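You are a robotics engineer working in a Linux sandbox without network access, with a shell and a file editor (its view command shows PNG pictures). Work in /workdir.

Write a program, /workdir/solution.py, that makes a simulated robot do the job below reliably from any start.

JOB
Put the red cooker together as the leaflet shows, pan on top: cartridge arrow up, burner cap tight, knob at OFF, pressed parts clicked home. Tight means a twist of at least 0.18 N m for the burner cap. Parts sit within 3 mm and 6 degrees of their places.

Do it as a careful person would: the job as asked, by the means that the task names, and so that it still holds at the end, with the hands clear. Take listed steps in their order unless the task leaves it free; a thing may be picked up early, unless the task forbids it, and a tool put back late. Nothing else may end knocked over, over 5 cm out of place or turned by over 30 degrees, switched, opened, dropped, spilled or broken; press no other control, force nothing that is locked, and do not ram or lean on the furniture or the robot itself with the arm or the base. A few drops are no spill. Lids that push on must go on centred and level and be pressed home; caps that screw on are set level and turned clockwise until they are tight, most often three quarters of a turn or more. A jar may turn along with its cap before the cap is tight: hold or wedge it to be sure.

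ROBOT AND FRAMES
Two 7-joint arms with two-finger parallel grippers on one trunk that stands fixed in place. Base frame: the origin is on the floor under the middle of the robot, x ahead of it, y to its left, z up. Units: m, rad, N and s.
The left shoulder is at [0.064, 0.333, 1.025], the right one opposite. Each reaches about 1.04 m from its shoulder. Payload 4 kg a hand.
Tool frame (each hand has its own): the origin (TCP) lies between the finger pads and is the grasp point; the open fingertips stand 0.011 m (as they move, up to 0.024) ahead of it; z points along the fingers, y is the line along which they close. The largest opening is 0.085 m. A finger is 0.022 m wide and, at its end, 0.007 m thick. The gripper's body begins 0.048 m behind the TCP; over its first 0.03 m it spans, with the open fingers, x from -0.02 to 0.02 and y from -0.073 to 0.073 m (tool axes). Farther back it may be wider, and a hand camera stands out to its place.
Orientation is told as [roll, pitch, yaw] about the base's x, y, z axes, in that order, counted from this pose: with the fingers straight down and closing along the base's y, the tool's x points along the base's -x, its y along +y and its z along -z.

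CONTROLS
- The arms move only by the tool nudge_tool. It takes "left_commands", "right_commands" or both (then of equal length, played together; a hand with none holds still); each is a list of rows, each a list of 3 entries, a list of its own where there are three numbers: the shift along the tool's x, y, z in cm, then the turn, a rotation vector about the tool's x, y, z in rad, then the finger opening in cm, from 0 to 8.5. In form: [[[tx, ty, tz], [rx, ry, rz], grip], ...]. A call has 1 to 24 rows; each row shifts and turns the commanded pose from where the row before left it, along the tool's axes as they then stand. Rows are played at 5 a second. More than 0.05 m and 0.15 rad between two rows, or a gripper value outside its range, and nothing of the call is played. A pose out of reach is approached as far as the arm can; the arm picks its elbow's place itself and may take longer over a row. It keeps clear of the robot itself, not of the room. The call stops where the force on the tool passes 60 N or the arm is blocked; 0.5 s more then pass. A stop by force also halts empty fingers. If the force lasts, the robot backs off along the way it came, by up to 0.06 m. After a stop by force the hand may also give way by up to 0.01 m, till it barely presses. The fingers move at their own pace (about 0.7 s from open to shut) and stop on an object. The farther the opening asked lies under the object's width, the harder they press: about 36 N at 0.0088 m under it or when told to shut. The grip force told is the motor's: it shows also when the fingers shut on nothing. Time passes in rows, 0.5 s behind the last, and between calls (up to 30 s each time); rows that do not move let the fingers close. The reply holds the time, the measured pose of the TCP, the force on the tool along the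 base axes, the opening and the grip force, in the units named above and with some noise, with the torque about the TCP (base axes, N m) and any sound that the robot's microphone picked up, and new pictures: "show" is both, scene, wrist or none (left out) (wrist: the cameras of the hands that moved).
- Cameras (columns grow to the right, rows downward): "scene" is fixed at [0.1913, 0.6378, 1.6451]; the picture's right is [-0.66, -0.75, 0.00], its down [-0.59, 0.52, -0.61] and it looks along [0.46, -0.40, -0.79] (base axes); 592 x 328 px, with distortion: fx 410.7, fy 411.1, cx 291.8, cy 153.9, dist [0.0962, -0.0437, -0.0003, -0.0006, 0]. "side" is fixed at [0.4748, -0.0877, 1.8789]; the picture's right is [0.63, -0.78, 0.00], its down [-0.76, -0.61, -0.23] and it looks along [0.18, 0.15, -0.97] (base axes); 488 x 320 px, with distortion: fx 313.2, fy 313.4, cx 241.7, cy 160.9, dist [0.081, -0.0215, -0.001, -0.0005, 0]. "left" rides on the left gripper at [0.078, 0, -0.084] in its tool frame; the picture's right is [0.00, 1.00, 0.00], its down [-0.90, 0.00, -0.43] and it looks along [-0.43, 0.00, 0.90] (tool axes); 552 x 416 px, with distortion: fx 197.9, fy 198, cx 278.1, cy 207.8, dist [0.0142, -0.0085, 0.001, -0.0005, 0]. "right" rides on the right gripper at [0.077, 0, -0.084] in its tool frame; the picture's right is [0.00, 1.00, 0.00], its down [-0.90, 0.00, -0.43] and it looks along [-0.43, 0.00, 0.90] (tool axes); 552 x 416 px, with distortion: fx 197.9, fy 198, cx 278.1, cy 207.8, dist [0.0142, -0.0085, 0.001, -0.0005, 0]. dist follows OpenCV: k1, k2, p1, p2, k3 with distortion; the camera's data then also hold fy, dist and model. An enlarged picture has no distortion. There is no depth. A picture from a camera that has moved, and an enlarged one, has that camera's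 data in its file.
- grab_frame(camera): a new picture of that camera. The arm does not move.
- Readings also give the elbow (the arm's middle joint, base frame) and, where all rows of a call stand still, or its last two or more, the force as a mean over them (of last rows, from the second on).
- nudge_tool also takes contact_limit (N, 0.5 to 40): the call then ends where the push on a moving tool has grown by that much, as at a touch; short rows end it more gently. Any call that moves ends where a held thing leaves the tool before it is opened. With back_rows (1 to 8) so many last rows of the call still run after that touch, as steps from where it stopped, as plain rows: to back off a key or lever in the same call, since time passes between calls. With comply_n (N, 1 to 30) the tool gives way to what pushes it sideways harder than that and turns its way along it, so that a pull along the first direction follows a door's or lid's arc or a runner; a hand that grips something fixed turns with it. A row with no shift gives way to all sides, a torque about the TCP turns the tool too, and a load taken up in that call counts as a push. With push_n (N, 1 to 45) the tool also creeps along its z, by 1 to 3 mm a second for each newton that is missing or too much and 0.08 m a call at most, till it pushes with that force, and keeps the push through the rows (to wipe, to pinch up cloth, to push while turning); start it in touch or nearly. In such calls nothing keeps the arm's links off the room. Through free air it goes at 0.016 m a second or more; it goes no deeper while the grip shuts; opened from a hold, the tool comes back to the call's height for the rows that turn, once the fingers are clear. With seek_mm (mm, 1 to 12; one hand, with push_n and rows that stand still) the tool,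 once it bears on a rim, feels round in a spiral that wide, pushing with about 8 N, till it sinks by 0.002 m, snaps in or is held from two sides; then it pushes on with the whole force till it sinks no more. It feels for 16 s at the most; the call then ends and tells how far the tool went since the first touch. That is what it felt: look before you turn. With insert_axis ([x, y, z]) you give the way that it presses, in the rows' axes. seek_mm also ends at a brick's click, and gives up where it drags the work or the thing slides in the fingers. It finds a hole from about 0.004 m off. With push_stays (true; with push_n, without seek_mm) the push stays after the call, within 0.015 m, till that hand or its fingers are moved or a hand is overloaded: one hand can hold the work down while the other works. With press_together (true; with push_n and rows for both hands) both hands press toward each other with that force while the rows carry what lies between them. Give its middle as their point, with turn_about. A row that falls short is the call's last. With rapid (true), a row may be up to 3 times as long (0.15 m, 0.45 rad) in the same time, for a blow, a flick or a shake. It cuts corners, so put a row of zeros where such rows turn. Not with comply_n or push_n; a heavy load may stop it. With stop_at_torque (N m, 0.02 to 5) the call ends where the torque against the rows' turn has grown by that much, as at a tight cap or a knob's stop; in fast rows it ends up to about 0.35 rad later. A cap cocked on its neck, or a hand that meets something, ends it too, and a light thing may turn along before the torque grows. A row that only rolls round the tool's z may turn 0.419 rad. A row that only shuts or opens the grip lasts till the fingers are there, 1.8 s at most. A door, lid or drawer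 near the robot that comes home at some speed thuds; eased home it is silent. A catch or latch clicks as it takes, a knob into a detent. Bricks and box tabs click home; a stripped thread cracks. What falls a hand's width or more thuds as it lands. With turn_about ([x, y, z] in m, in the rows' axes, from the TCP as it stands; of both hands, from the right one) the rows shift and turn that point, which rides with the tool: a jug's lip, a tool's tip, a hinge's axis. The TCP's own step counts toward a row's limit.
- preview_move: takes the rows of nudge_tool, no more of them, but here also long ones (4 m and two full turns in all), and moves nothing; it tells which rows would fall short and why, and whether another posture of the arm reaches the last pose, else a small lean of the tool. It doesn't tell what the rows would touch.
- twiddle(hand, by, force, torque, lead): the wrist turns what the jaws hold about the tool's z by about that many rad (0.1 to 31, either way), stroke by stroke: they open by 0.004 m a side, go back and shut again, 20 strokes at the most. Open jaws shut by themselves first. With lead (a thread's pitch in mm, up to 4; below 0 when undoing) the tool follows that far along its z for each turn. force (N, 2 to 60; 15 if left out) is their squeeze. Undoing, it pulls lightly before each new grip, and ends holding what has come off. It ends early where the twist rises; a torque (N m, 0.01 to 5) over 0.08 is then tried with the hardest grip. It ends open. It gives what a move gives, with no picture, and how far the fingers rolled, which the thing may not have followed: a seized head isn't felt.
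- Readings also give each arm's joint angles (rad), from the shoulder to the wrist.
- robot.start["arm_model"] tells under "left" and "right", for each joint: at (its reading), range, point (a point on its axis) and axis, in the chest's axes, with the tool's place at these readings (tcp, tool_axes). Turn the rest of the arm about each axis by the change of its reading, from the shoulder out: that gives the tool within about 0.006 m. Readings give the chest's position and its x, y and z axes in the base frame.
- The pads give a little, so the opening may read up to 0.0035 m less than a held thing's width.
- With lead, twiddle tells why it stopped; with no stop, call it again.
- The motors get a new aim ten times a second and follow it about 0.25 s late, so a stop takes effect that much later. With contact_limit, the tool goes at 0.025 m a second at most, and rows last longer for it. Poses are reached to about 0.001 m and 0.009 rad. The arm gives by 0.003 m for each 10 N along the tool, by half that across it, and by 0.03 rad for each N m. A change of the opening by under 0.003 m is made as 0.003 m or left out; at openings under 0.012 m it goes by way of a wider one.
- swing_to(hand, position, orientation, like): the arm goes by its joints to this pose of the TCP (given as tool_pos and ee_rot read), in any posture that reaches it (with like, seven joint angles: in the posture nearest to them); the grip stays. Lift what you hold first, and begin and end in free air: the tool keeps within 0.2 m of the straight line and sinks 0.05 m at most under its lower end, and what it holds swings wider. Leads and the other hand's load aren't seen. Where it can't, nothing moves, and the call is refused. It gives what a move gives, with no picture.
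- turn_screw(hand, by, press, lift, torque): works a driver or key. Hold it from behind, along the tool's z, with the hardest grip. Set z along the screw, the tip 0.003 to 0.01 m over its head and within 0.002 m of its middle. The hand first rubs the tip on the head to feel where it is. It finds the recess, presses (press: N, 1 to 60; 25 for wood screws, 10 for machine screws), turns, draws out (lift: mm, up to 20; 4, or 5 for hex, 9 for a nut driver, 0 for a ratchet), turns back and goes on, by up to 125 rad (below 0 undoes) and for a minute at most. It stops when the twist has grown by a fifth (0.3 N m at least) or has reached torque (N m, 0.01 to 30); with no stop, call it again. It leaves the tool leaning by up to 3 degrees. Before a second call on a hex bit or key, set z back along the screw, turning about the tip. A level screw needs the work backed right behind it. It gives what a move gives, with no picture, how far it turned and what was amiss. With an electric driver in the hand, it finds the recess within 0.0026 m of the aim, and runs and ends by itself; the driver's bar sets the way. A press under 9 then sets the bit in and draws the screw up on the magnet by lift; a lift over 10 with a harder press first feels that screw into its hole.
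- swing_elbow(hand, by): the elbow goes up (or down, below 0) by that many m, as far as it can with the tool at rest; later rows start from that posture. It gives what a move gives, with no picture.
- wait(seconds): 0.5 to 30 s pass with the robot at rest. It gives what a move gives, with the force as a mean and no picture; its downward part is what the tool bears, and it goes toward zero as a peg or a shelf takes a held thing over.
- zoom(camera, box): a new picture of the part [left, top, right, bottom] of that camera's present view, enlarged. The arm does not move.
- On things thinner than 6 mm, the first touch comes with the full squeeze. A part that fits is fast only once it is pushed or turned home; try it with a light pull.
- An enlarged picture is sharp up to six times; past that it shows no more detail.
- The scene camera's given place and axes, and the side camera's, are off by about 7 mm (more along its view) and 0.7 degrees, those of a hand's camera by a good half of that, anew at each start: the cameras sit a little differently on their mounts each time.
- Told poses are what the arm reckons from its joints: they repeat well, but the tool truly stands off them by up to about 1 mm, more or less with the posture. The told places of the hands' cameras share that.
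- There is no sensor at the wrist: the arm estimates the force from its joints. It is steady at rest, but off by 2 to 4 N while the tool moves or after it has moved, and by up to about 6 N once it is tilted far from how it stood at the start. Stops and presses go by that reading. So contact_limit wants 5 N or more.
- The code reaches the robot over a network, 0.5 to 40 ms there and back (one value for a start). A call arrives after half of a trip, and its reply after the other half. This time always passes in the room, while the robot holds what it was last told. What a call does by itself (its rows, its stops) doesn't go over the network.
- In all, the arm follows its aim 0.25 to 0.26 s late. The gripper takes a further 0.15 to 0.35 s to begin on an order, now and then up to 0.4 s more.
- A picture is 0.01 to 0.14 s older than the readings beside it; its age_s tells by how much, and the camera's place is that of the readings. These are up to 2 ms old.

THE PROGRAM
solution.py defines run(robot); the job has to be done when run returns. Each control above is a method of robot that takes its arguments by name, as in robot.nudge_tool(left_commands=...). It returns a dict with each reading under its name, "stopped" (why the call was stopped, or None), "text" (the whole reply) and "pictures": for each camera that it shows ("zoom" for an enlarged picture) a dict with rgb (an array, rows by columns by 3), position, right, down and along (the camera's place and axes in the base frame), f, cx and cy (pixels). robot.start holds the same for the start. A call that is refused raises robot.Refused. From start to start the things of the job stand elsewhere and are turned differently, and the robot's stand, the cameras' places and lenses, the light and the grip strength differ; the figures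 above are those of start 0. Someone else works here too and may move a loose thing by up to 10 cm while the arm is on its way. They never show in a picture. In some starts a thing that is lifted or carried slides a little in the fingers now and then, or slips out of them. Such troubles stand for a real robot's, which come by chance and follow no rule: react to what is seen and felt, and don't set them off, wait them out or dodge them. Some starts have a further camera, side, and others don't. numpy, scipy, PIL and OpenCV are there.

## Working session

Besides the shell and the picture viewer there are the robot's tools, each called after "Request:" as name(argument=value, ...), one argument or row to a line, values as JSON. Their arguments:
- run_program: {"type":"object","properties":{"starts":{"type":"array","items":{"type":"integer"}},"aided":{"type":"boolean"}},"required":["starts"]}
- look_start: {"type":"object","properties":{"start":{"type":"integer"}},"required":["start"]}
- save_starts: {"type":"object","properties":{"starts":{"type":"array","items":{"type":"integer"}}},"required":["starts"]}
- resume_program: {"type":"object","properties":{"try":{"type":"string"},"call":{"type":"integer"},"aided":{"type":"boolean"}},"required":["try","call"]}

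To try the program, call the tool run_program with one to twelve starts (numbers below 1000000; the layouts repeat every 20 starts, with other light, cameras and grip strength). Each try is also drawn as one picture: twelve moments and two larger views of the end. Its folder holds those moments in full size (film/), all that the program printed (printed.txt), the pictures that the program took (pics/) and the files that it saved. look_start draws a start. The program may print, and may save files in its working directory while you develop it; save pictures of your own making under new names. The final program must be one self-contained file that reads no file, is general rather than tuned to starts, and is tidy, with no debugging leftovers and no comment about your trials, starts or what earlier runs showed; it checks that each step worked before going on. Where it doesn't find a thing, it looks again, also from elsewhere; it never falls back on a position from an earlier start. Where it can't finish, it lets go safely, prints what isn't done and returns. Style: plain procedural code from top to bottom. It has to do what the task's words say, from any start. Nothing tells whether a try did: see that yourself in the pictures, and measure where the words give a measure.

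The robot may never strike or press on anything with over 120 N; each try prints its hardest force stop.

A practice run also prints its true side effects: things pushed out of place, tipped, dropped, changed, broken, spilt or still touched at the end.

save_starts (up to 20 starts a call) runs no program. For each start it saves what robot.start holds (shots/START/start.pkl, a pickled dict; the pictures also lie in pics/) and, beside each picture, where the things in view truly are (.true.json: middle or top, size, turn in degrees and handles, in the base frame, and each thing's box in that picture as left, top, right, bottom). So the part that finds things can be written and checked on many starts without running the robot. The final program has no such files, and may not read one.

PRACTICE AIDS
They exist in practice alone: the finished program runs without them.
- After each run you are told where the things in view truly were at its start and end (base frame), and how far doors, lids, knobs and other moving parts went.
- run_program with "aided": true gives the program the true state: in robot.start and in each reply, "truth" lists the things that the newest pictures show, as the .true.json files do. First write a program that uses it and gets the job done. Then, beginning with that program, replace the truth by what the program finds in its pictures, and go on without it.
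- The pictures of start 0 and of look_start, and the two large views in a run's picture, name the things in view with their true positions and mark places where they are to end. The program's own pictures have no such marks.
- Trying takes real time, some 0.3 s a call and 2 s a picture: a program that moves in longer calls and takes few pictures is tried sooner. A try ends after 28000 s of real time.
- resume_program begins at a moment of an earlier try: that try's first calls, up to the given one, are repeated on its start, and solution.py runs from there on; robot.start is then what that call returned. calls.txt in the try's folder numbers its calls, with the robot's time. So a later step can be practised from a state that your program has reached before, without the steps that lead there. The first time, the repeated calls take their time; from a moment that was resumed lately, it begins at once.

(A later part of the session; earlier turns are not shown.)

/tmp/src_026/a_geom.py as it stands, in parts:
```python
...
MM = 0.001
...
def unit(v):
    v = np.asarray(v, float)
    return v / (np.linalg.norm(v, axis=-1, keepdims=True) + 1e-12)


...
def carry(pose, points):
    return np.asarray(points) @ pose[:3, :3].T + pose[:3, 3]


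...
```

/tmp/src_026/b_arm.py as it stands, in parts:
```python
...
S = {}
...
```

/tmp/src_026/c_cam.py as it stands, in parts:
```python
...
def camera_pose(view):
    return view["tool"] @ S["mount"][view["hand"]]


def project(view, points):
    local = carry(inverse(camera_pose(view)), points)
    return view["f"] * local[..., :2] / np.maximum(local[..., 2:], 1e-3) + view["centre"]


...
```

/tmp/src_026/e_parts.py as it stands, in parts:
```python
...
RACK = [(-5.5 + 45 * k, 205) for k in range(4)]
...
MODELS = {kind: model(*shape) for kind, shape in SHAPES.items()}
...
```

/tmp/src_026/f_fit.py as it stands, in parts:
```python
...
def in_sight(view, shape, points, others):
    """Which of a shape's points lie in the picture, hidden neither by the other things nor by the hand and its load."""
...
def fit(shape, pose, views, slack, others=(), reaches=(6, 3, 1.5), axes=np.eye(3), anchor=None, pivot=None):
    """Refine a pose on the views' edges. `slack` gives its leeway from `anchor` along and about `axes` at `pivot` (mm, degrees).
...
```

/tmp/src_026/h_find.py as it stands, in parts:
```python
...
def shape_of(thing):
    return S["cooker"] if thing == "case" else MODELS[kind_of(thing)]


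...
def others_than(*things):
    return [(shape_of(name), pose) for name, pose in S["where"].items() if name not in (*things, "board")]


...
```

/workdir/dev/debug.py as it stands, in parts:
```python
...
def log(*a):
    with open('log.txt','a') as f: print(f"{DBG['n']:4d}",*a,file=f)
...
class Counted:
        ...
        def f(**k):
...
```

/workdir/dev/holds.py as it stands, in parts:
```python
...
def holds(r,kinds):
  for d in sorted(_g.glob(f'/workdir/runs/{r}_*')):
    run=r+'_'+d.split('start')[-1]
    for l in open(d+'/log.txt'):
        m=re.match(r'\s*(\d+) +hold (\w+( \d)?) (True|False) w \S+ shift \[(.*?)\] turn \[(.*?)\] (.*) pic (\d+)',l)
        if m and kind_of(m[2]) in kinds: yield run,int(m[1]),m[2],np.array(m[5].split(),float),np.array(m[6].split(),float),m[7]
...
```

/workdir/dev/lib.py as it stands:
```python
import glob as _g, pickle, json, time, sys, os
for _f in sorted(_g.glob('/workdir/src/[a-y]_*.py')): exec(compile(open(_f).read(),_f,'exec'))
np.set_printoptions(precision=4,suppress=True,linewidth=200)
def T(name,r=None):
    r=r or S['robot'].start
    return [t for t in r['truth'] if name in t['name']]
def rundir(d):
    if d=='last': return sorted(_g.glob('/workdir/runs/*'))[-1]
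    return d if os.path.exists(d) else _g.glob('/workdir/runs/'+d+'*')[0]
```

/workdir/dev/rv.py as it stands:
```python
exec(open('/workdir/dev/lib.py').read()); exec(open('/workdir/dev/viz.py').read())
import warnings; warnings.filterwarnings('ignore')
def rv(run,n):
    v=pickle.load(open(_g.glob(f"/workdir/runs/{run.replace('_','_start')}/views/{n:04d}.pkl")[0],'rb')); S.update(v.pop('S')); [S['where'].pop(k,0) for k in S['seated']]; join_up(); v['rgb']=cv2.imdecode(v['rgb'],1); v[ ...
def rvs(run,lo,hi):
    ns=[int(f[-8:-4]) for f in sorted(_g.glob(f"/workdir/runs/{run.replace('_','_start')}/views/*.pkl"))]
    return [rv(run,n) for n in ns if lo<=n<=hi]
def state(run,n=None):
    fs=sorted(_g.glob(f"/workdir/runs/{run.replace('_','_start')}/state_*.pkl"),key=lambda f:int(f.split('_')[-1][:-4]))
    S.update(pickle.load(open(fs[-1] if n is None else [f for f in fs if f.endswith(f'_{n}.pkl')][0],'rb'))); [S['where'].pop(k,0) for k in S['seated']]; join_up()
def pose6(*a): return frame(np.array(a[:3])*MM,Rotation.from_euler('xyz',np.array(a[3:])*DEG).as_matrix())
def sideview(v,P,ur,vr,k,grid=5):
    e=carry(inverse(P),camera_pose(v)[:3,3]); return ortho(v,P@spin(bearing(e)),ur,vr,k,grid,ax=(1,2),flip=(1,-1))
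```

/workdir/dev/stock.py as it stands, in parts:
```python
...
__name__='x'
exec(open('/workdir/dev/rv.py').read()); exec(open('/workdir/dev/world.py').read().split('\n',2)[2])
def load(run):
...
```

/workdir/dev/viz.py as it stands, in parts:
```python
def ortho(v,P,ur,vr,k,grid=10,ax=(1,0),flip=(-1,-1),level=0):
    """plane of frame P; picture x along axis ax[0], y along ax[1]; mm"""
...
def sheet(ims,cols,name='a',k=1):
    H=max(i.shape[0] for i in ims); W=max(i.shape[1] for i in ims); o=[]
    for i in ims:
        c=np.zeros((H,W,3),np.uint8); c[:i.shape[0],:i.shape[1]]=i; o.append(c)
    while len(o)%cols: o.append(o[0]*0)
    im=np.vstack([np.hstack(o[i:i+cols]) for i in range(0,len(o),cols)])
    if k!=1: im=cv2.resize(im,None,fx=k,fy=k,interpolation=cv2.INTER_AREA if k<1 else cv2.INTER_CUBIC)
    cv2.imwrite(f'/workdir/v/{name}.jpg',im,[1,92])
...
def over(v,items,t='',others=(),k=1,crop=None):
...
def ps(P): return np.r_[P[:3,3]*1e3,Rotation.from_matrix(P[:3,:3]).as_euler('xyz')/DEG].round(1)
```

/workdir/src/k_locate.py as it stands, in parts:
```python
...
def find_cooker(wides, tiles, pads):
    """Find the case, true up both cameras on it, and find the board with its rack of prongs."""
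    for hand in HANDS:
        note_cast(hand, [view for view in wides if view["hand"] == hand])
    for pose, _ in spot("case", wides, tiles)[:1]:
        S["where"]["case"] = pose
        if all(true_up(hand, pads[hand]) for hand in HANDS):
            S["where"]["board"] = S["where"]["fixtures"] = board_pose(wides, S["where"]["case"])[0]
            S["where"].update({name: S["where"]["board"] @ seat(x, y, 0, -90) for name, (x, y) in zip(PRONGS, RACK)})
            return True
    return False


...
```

View /workdir/v/a.jpg

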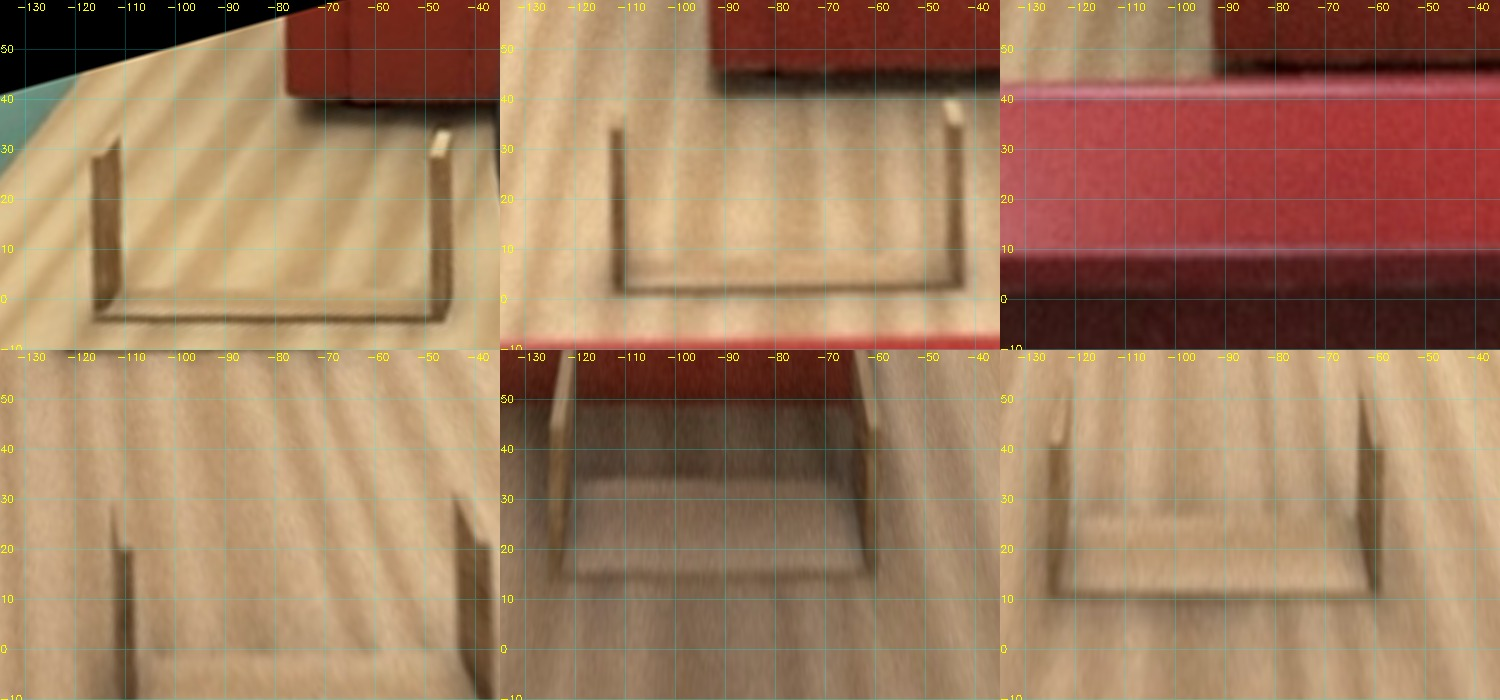

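```bash
cd /workdir; cat > /tmp/t.py <<'E'
exec(open('/workdir/dev/rv.py').read())
import glob
ims=[]
for box,lo in ((((-135,-35),(-305,-200)),380),(((-80,145),(165,225)),380)):
  c=[]
  for r in ('026_248','026_240','026_244','026_250','026_249'):
    ns=[int(f[-8:-4]) for f in sorted(glob.glob(f"/workdir/runs/{r.replace('_','_start')}/views/*.pkl"))]
    b=[]
    for n in ns:
        if n<lo: continue
        v=rv(r,n); B=S['where']['fixtures'].copy()
        pts=carry(B,np.array([[x,y,0] for x in np.linspace(*box[0],4)*.9+.1*np.mean(box[0]) for y in np.linspace(*box[1],3)*.7+.3*np.mean(box[1])])*MM)
        if in_sight(v,None,pts,others_than('fixtures')).mean()>.9:
            e=camera_pose(v)[:3,3]-pts.mean(0); b.append((unit(e)[2]*v['f']/np.linalg.norm(e),r,n,v,B))
    c+=sorted(b,key=lambda a:-a[0])[:1]
  c.sort(key=lambda a:-a[0])
  ims.append([ortho(v,B,*box,4 if box[0][0]<-100 else 3.5,10,ax=(0,1),flip=(1,-1)) for s,r,n,v,B in c[:4]]); print([(a[1],a[2]) for a in c])
sheet(ims[0],4,'a'); sheet(ims[1],2,'b')
a,b=cv2.imread('v/a.jpg'),cv2.imread('v/b.jpg'); sheet([a,b],1)
E
python3 /tmp/t.py
```

```text
[('026_248', 596), ('026_249', 581), ('026_250', 548), ('026_240', 529), ('026_244', 530)]
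[('026_240', 567), ('026_248', 740), ('026_249', 613), ('026_244', 578), ('026_250', 589)]
```

View /workdir/v/a.jpg

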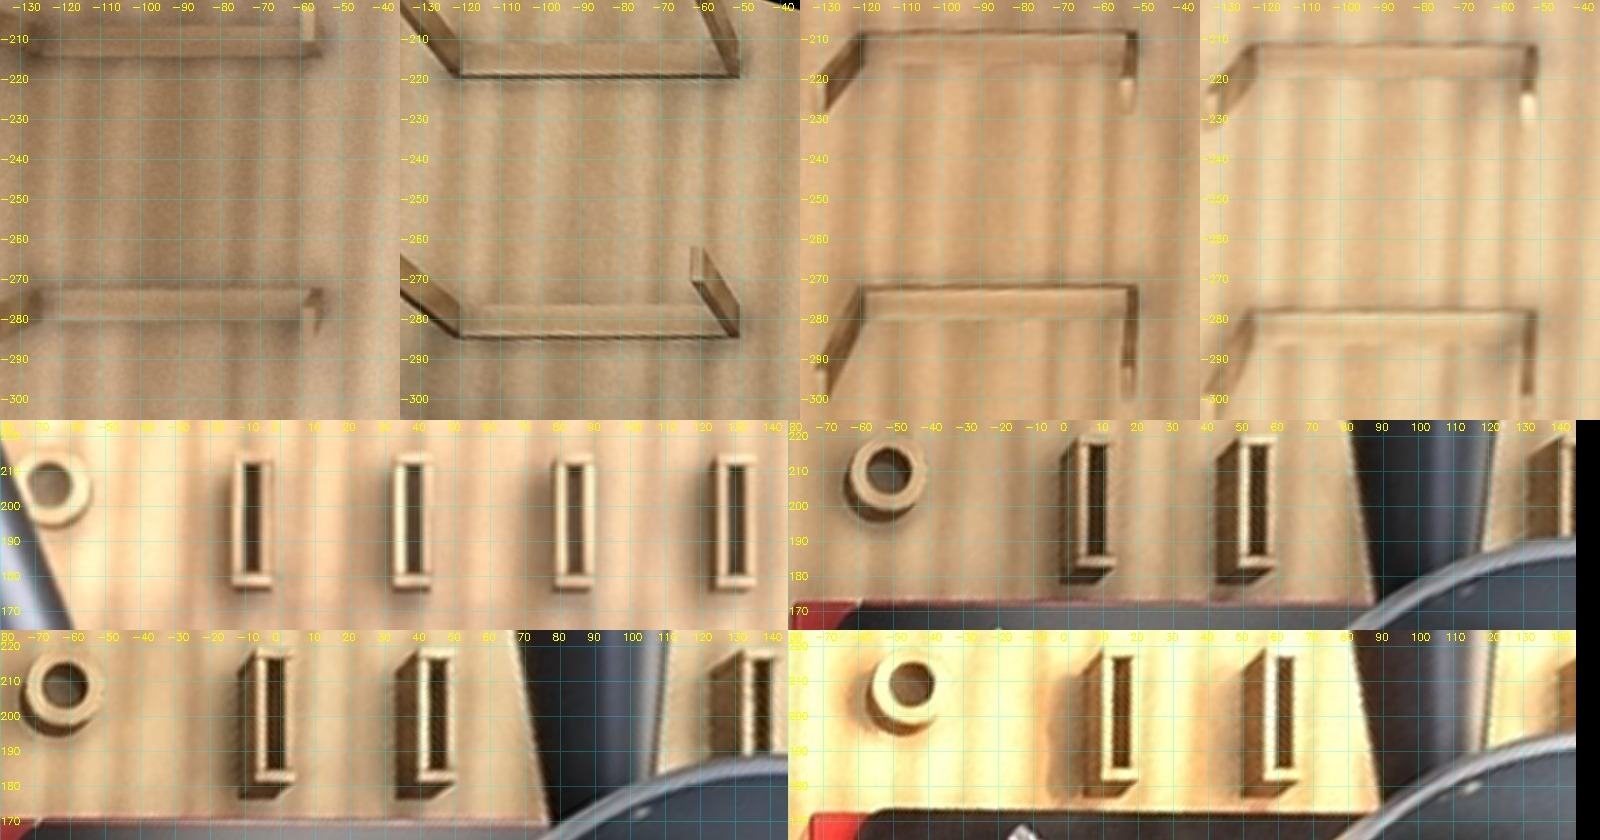

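```bash
cd /workdir; cat > /tmp/t.py <<'E'
exec(open('/workdir/dev/rv.py').read())
import glob
for d in sorted(glob.glob('runs/02[56]_start*')):
    r=d[5:].replace('_start','_'); n=min(int(f.split('_')[-1][:-4]) for f in glob.glob(d+'/state_*.pkl')); state(r,n)
    print(r,'board',ps(S['where']['board'])[[0,1,5]],'case',ps(S['where']['case'])[[0,1,5]], [l.split('|')[0].split()[4:6] for l in open(d+'/log.txt') if 'best prong 1' in l][:1],ps(S['where']['prong 1'])[:2])
E
python3 /tmp/t.py
```

```text
025_220 board [690.5 118.3  -0.9] case [690.  113.5  -0.8] [['687.6', '323.0']] [688.6 324.4]
025_222 board [695.9  89.3  -0.4] case [695.3  84.2  -0.4] [['691.3', '294.4']] [692.5 295.3]
025_223 board [685.1  80.4   0. ] case [685.4  75.4   0. ] [['680.0', '285.6']] [680.1 286.4]
025_226 board [691.7  85.3  -0.6] case [690.5  80.6  -0.4] [['688.6', '290.7']] [688.7 291.3]
025_227 board [690.   47.2   0.2] case [688.8  41.9   0.4] [['683.3', '251.9']] [684.2 253.1]
025_229 board [677.  129.8   0.7] case [677.2 125.    0.7] [['669.5', '334.4']] [669.6 335.7]
025_232 board [695.3  89.8  -0.4] case [695.   85.   -0.3] [['691.1', '295.0']] [691.6 295.8]
025_234 board [685.3  79.4   0.1] case [685.6  75.3   0. ] [['679.1', '284.0']] [680.  285.4]
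026_240 board [691.5 118.5  -0.8] case [690.8 113.5  -0.7] [['687.8', '324.2']] [688.8 323.5]
026_241 board [685.5  80.   -0.1] case [685.4  74.7  -0. ] [['680.1', '285.7']] [680.2 285. ]
026_242 board [695.7  90.   -0.4] case [695.2  84.   -0.4] [['692.2', '294.3']] [691.8 295.1]
026_244 board [682.4 116.2  -1.8] case [681.9 110.7  -1.8] [['683.7', '321.2']] [683.2 321.3]
026_245 board [684.6  78.2  -0.4] case [684.6  73.6  -0.2] [['680.6', '284.0']] [680.5 283.3]
026_248 board [685.3 130.5   0. ] case [685.2 125.2   0.1] [['679.8', '336.4']] [679.7 335.5]
026_249 board [678.2 130.4   0.7] case [677.6 124.8   0.7] [['669.5', '335.4']] [670.2 335.4]
026_250 board [681.9 120.   -0.8] case [682.2 115.1  -0.8] [['679.2', '325.6']] [679.2 325.1]
```

```bash
cd /workdir; cat > /tmp/t.py <<'E'
exec(open('/workdir/dev/rv.py').read())
ims=[]
for r,n in (('026_244',578),('026_248',740),('026_249',613)):
    v=rv(r,n); B=S['where']['fixtures']; im=over(v,[(MODELS['board'],B),(shape_of('case'),S['where']['case'])],r,[],k=1.5)
    for x,y in RACK:
      for z in (0,10):
        cv2.polylines(im,[(project(v,carry(B,np.array([[x-5.5,y-30,z],[x+5.5,y-30,z],[x+5.5,y+9,z],[x-5.5,y+9,z]])*MM))*1.5).astype(np.int32)],True,(255,0,0),1)
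    ims.append(im)
sheet(ims,2)
E
python3 /tmp/t.py
```

```text
(no output)
```

View /workdir/v/a.jpg

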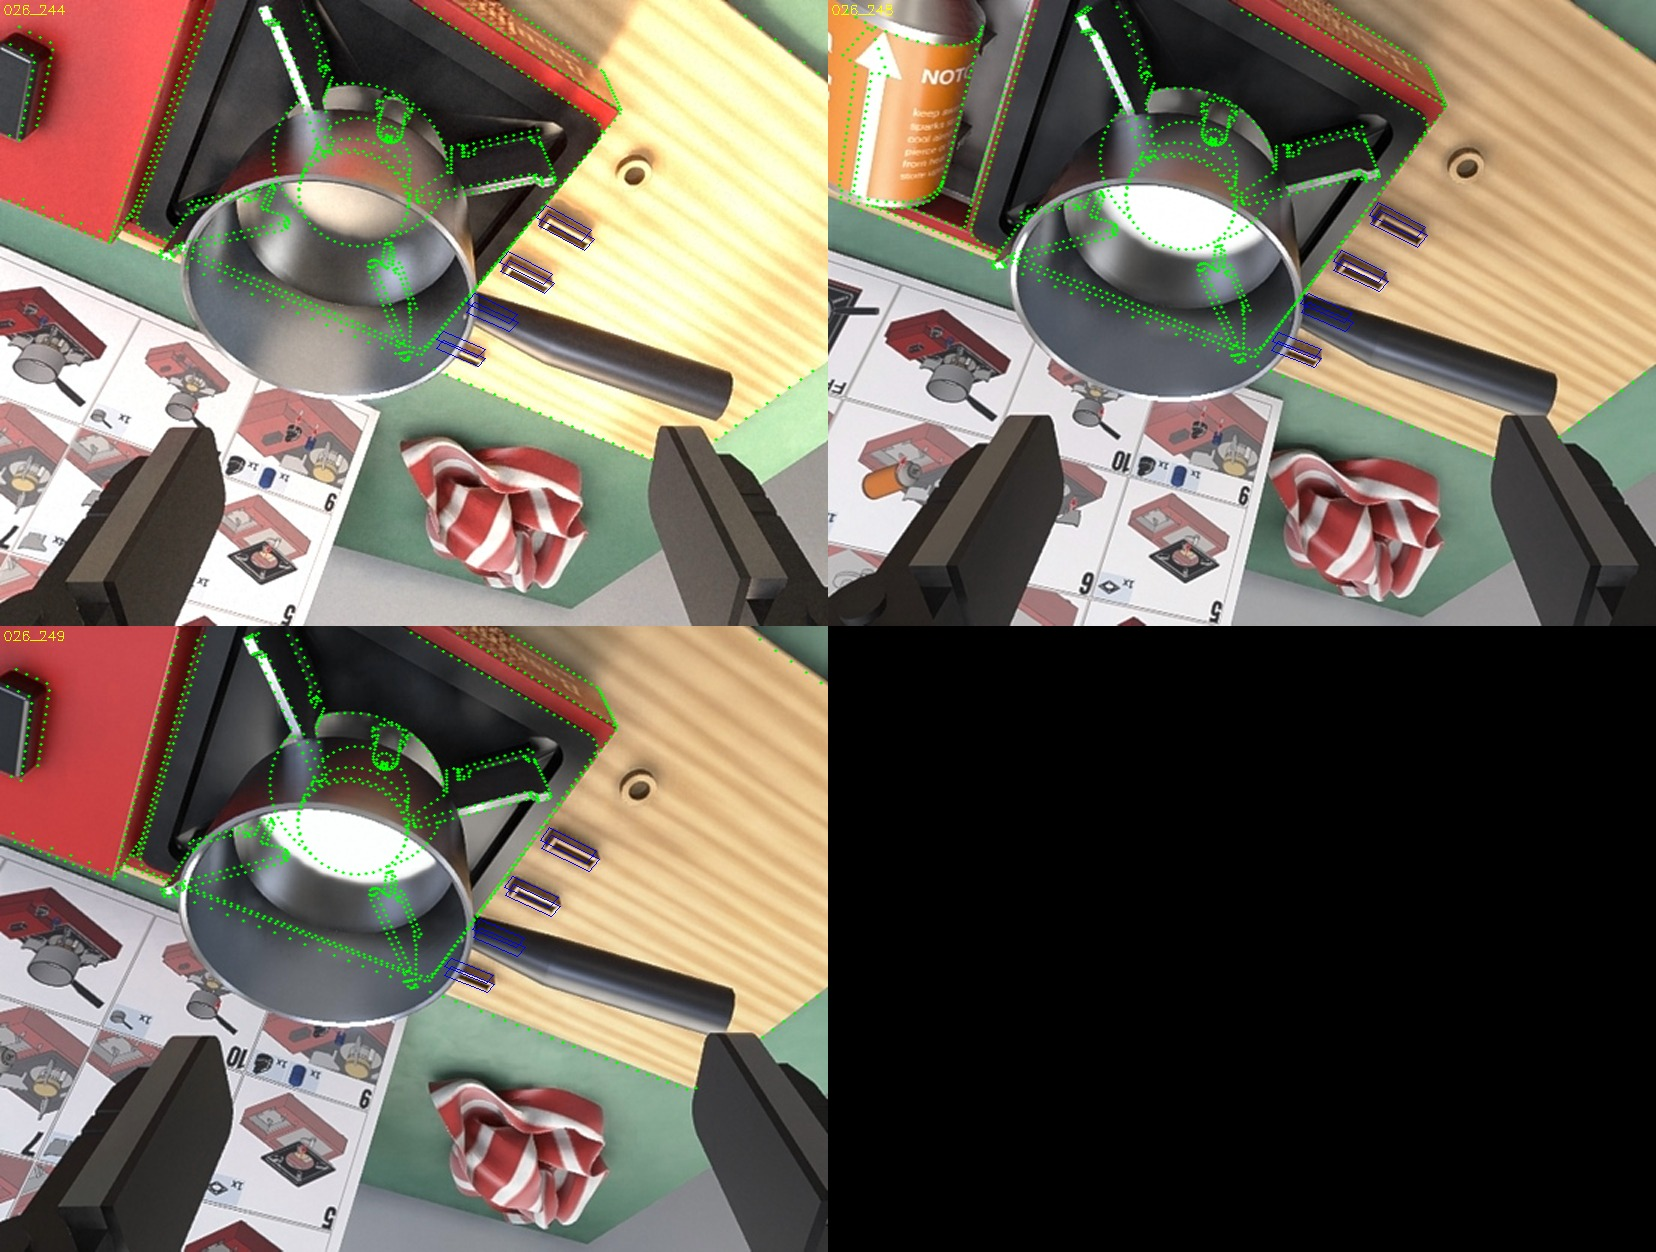

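```bash
cd /workdir; grep -hE "best prong|  case True" runs/026_start244/log.txt | cut -c1-130 | head -32; cat > /tmp/t.py <<'E'
exec(open('/workdir/dev/rv.py').read())
vs=rvs('026_248',474,499); w=[v for v in vs if v['f']<330]; print([(v['call'],round(v['f'])) for v in vs])
B=S['where']['board']; p,s=fit(MODELS['board'],B,w,(8,8,.01,.01,.01,2),others_than(),(12,6,3)); print(ps(B),ps(p),s)
E
python3 /tmp/t.py
```

```text
 104   case True moved 0.1 -0.6 0.7 0.0 -0.0 -0.1 to [681.9 110.1 752.9] 0.59 pic 8
 118   case True moved 0.4 0.2 -0.9 -0.0 0.0 0.2 to [682.3 110.3 752. ] 0.77 pic 10
 136   case True moved 0.2 0.1 0.2 0.0 -0.0 -0.0 to [682.5 110.4 752.2] 0.76 pic 14
 149   case True moved -0.1 0.3 -0.1 0.0 0.0 -0.0 to [682.4 110.7 752.2] 0.78 pic 16
 168   case True moved -0.1 -1.3 -0.1 -0.0 0.0 -0.0 to [682.2 109.4 752.1] 0.81 pic 20
 205   case True moved -1.2 0.9 0.1 -0.0 -0.0 -0.1 to [681.1 110.4 752.2] 0.78 pic 22
 225   case True moved 0.4 0.4 0.1 -0.0 0.0 0.0 to [681.5 110.8 752.2] 0.72 pic 26
 236   case True moved -0.0 -0.2 -0.0 -0.0 0.0 0.1 to [681.4 110.6 752.2] 0.75 pic 28
 241 best prong 1 683.7 321.2 752.0 -0.2 -0.1 -91.9 |case -4.6 210.6 -0.2 -0.2 -0.1 -90.1 0.71 0.40 1s pic 29
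 253   case True moved 0.2 0.2 0.5 0.0 0.0 0.1 to [681.7 110.7 752.7] 0.73 pic 32
 266 best prong 1 728.6 115.4 805.2 -0.2 -0.1 -47.3 |case 46.7 6.1 52.5 -0.2 -0.1 -45.6 0.84 0.60 1s pic 33
 266   case True moved -0.4 -0.4 -0.6 -0.0 0.0 -0.0 to [681.2 110.3 752.2] 0.74 pic 34
 271 best prong 2 728.4 320.0 752.2 -0.4 -0.2 -91.6 |case 40.8 211.1 0.1 -0.4 -0.2 -89.9 0.72 0.36 1s pic 35
 285   case True moved -0.0 -0.2 0.3 -0.0 -0.0 -0.1 to [681.2 110.1 752.4] 0.71 pic 38
 298 best prong 2 633.1 120.1 804.8 -0.0 -0.0 -137.5 |case -48.4 8.4 52.4 -0.0 -0.0 -135.6 0.83 0.49 1s pic 39
 298   case True moved -0.0 0.4 -0.2 0.0 0.0 -0.1 to [681.2 110.6 752.2] 0.75 pic 40
 303 best prong 3 773.7 317.8 752.0 0.0 -0.5 -91.7 |case 85.4 210.3 -0.2 0.0 -0.5 -89.8 0.77 0.58 1s pic 41
 318   case True moved 0.3 0.4 -0.1 0.0 0.0 -0.0 to [681.5 111.  752.1] 0.67 pic 44
 329 best prong 3 732.6 210.8 805.1 -0.0 -0.3 42.2 |case 47.7 101.6 53.0 -0.0 -0.3 44.2 0.83 0.63 1s pic 45
 329   case True moved -0.3 -0.6 0.3 0.0 0.0 0.1 to [681.2 110.4 752.4] 0.66 pic 46
 334 best prong 4 819.0 317.0 751.9 0.0 0.2 -91.7 |case 131.0 210.9 -0.5 0.0 0.2 -89.9 0.71 0.34 1s pic 47
 349   case True moved -0.0 0.2 0.3 -0.0 -0.0 -0.2 to [681.2 110.7 752.7] 0.63 pic 50
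 362 best prong 4 637.8 215.0 804.5 -0.0 0.1 132.5 |case -47.2 102.7 51.8 -0.0 0.1 134.6 0.82 0.42 1s pic 51
 362   case True moved 0.0 -0.1 -0.6 -0.0 -0.0 0.2 to [681.2 110.6 752.1] 0.68 pic 52
 384   case True moved 0.1 0.5 0.1 0.0 0.0 -0.0 to [681.3 111.1 752.2] 0.71 pic 56
 397   case True moved -0.6 -0.1 -0.1 -0.0 0.0 0.1 to [680.7 111.  752. ] 0.70 pic 58
 439   case True moved 0.2 0.3 0.3 -0.0 -0.0 0.0 to [680.9 111.3 752.3] 0.69 pic 65
 453   case True moved 0.3 -0.3 -0.1 -0.0 0.0 0.0 to [681.2 110.9 752.2] 0.66 pic 67
 496   case True moved 0.2 -0.6 -0.1 -0.0 -0.0 -0.1 to [681.4 110.3 752.1] 0.75 pic 74
 510   case True moved 0.1 0.6 0.1 0.0 -0.0 -0.0 to [681.6 110.9 752.2] 0.69 pic 76
 531   case True moved -0.3 -0.0 0.4 -0.0 0.0 0.0 to [681.3 110.9 752.5] 0.60 pic 80
 545   case True moved -0.0 0.5 -0.7 -0.0 0.0 -0.1 to [681.3 111.4 751.8] 0.64 pic 82
[(475, 300), (476, 848), (477, 820), (478, 787), (480, 300), (481, 848), (482, 816), (483, 780), (486, 299), (487, 848), (488, 816), (489, 781), (491, 300), (492, 849), (493, 816), (494, 787), (496, 299), (497, 848), (498, 816), (499, 787)]
[685.3 130.5 752.2  -0.    0.    0. ] [685.5 130.1 752.2  -0.    0.    0. ] 0.7326571641004386
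```

```bash
cd /workdir; cat > /tmp/t.py <<'E'
import glob,re,numpy as np,collections
D=collections.defaultdict(list)
for d in sorted(glob.glob('runs/02[56]_start*')):
    B=open(d+'/replies.txt').read().split('#####')[1:]; L=open(d+'/log.txt').read().split('\n')
    for i,l in enumerate(L):
        m=re.match(r'\s*(\d+)\s+took (\w+).* True',l)
        if m and "'contact_limit': 14" in L[i+1]:
            n=int(m[1]); h='left' if 'left_comm' in B[n].split('\n')[0] else 'right'
            f=[float(re.search(h+r'_contact_force: \[.*, (.*)\]',B[k])[1]) for k in (n-1,n)]
            D[m[2]].append(round(f[0]-f[1],1))
for k,v in D.items(): print(k,len(v),np.percentile(v,[0,50,90]).round(1),sorted(v)[-4:])
E
python3 /tmp/t.py
```

```text
pin 25 [-1.3  1.2  3.3] [3.2, 3.3, 3.4, 4.5]
drum 17 [0.5 2.3 4.3] [3.9, 4.1, 4.7, 4.8]
cap 19 [-0.6  2.6  4.7] [4.1, 4.6, 4.9, 11.4]
plate 32 [1.2 3.2 6.3] [6.4, 6.6, 6.6, 6.9]
prong 88 [-2.6  1.6  3.4] [3.9, 4.0, 4.3, 4.6]
cartridge 16 [1.3 3.1 4.6] [3.9, 4.6, 4.7, 4.9]
hood 31 [-0.2  2.   3.6] [3.6, 4.1, 4.3, 5.5]
lever 37 [-0.3  1.8  4.8] [5.0, 5.3, 6.7, 9.7]
knob 20 [-0.7  1.7  3.5] [2.9, 3.5, 3.9, 7.3]
pan 26 [0.8 3.7 5.4] [5.3, 5.5, 6.4, 6.4]
```

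```bash
cd /workdir; cat dev/sub.py dev/holds.py dev/best.py dev/stock.py
```

```text
def sub(f,a,b,n=1):
    f='/workdir/src/'+[x for x in __import__('os').listdir('/workdir/src') if x.startswith(f+'_')][0] if len(f)==1 else f
    s=open(f).read(); assert a in s,(f,a); open(f,'w').write(s.replace(a,b) if n==0 else s.replace(a,b,n))
def between(f,a,b,new):
    f='/workdir/src/'+[x for x in __import__('os').listdir('/workdir/src') if x.startswith(f+'_')][0]
    s=open(f).read(); i=s.index(a); j=s.index(b,i+1) if b else len(s); open(f,'w').write(s[:i]+new+s[j:])
# replay all hold checks: holds.py run kinds...
exec(open('/workdir/dev/hold.py').read())
import re
def holds(r,kinds):
  for d in sorted(_g.glob(f'/workdir/runs/{r}_*')):
    run=r+'_'+d.split('start')[-1]
    for l in open(d+'/log.txt'):
        m=re.match(r'\s*(\d+) +hold (\w+( \d)?) (True|False) w \S+ shift \[(.*?)\] turn \[(.*?)\] (.*) pic (\d+)',l)
        if m and kind_of(m[2]) in kinds: yield run,int(m[1]),m[2],np.array(m[5].split(),float),np.array(m[6].split(),float),m[7]
if sys.argv[0].endswith('holds.py'):
  for run,n,th,sh,tu,sc in holds(sys.argv[1],sys.argv[2:]):
    if run=='025_229' and th=='plate': continue
    L=[]; f0=fit
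    def f(*a,**k): L.append(f0(*a,**k)); return L[-1]
    fit=f; b,_=hold(run,n,th,show=False); fit=f0; a=S['held'][th]; m=shape_of(th)['middle']
    s2,t2=(carry(a,m)-carry(b,m))*1e3,turn_vector(a@inverse(b))/DEG
    if max(abs(sh).max(),abs(s2).max())>1.5 or max(abs(tu).max(),abs(t2).max())>2.5 or L[0][1]<0.4: print(run,n,th,'old',sh,tu,'new',s2.round(1),t2.round(1),' '.join('%.2f'%x[1] for x in L),flush=True)
# replay the close looks: best.py run kinds...
exec(open('/workdir/dev/rv.py').read())
import re
def looks(r,kinds):
  for d in sorted(_g.glob(f'/workdir/runs/{r}_*')):
    run=r+'_'+d.split('start')[-1]
    for l in open(d+'/log.txt'):
        m=re.match(r'\s*(\d+) best (\w+( \d)?) (.*?) \|case (.*) \d+s',l)
        if not m or kind_of(m[2]) not in kinds: continue
        n,th=int(m[1]),m[2]; vs=rvs(run,n-9,n); on=misfit(th)[0]<0.02
        yield run,n,th,(vs[-4::2] if on else vs[-2:]),on,m[5]
if sys.argv[0].endswith('best.py'):
  for run,n,th,vs,on,old in looks(sys.argv[1],sys.argv[2:]):
    mid=middle_of(th); P,sc=best_pose(th,vs,np.r_[mid[:2],ground(mid)],0.03,S['where'][th])
    print(run[4:],n,th,old,'->',P is not None and ' '.join(map(str,ps(inverse(S['where']['case'])@P))),round(sc,2),flush=True)
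# offline replay of the survey: stock.py run...
__name__='x'
exec(open('/workdir/dev/rv.py').read()); exec(open('/workdir/dev/world.py').read().split('\n',2)[2])
def load(run):
    d=_g.glob('/workdir/runs/'+run.replace('_','_start'))[0]; n=min(int(f.split('_')[-1][:-4]) for f in _g.glob(d+'/state_*'))
    vs=rvs(run,0,n); state(run,n); W=S['where']; S['where']={k:W[k] for k in('board','fixtures','case',*PRONGS)}
    return vs[:4],vs[4:24:4],[v for i,v in enumerate(vs[4:24]) if i%4],vs[24:]
def truth(run): return {NM[n]:(c,yaw,t) for n,c,yaw,t in LAY[int(run.split('_')[1])%20] if n in NM}
if sys.argv[0].endswith('stock.py'):
  for run in sys.argv[1:]:
    pads,wides,tiles,cv=load(run); T_=truth(run); c=S['where']['case']
    o=f"{run} case "+' '.join('%.2f'%fit(MODELS['case'],c,[v],(.5,)*3+(.1,)*3)[1] for v in cv[:6])+' off %.2f'%max(fit(MODELS['case'],shifted(c,[0,.02,0]),[v],(.5,)*3+(.1,)*3)[1] for v in cv[:6])
    for th in LARGEST_FIRST:
        if ONLY and th not in ONLY and (th not in('plate','hood','cartridge') or ONLY=='none'): continue
        F=spot(th,wides,tiles); P,sc=F[0] if F else (None,0)
        if sc>BELIEVED: S['where'][th]=P
        if ONLY and th not in ONLY: continue
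        e=999 if P is None else np.linalg.norm(carry(P,shape_of(th)['middle'])-T_[th][0])*1e3
        o+=f" {th[:4]} {sc:.2f}"+(f" ERR{e:.0f}" if e>(14 if th=='pan' else 5) else '')
    print(o,flush=True)
```

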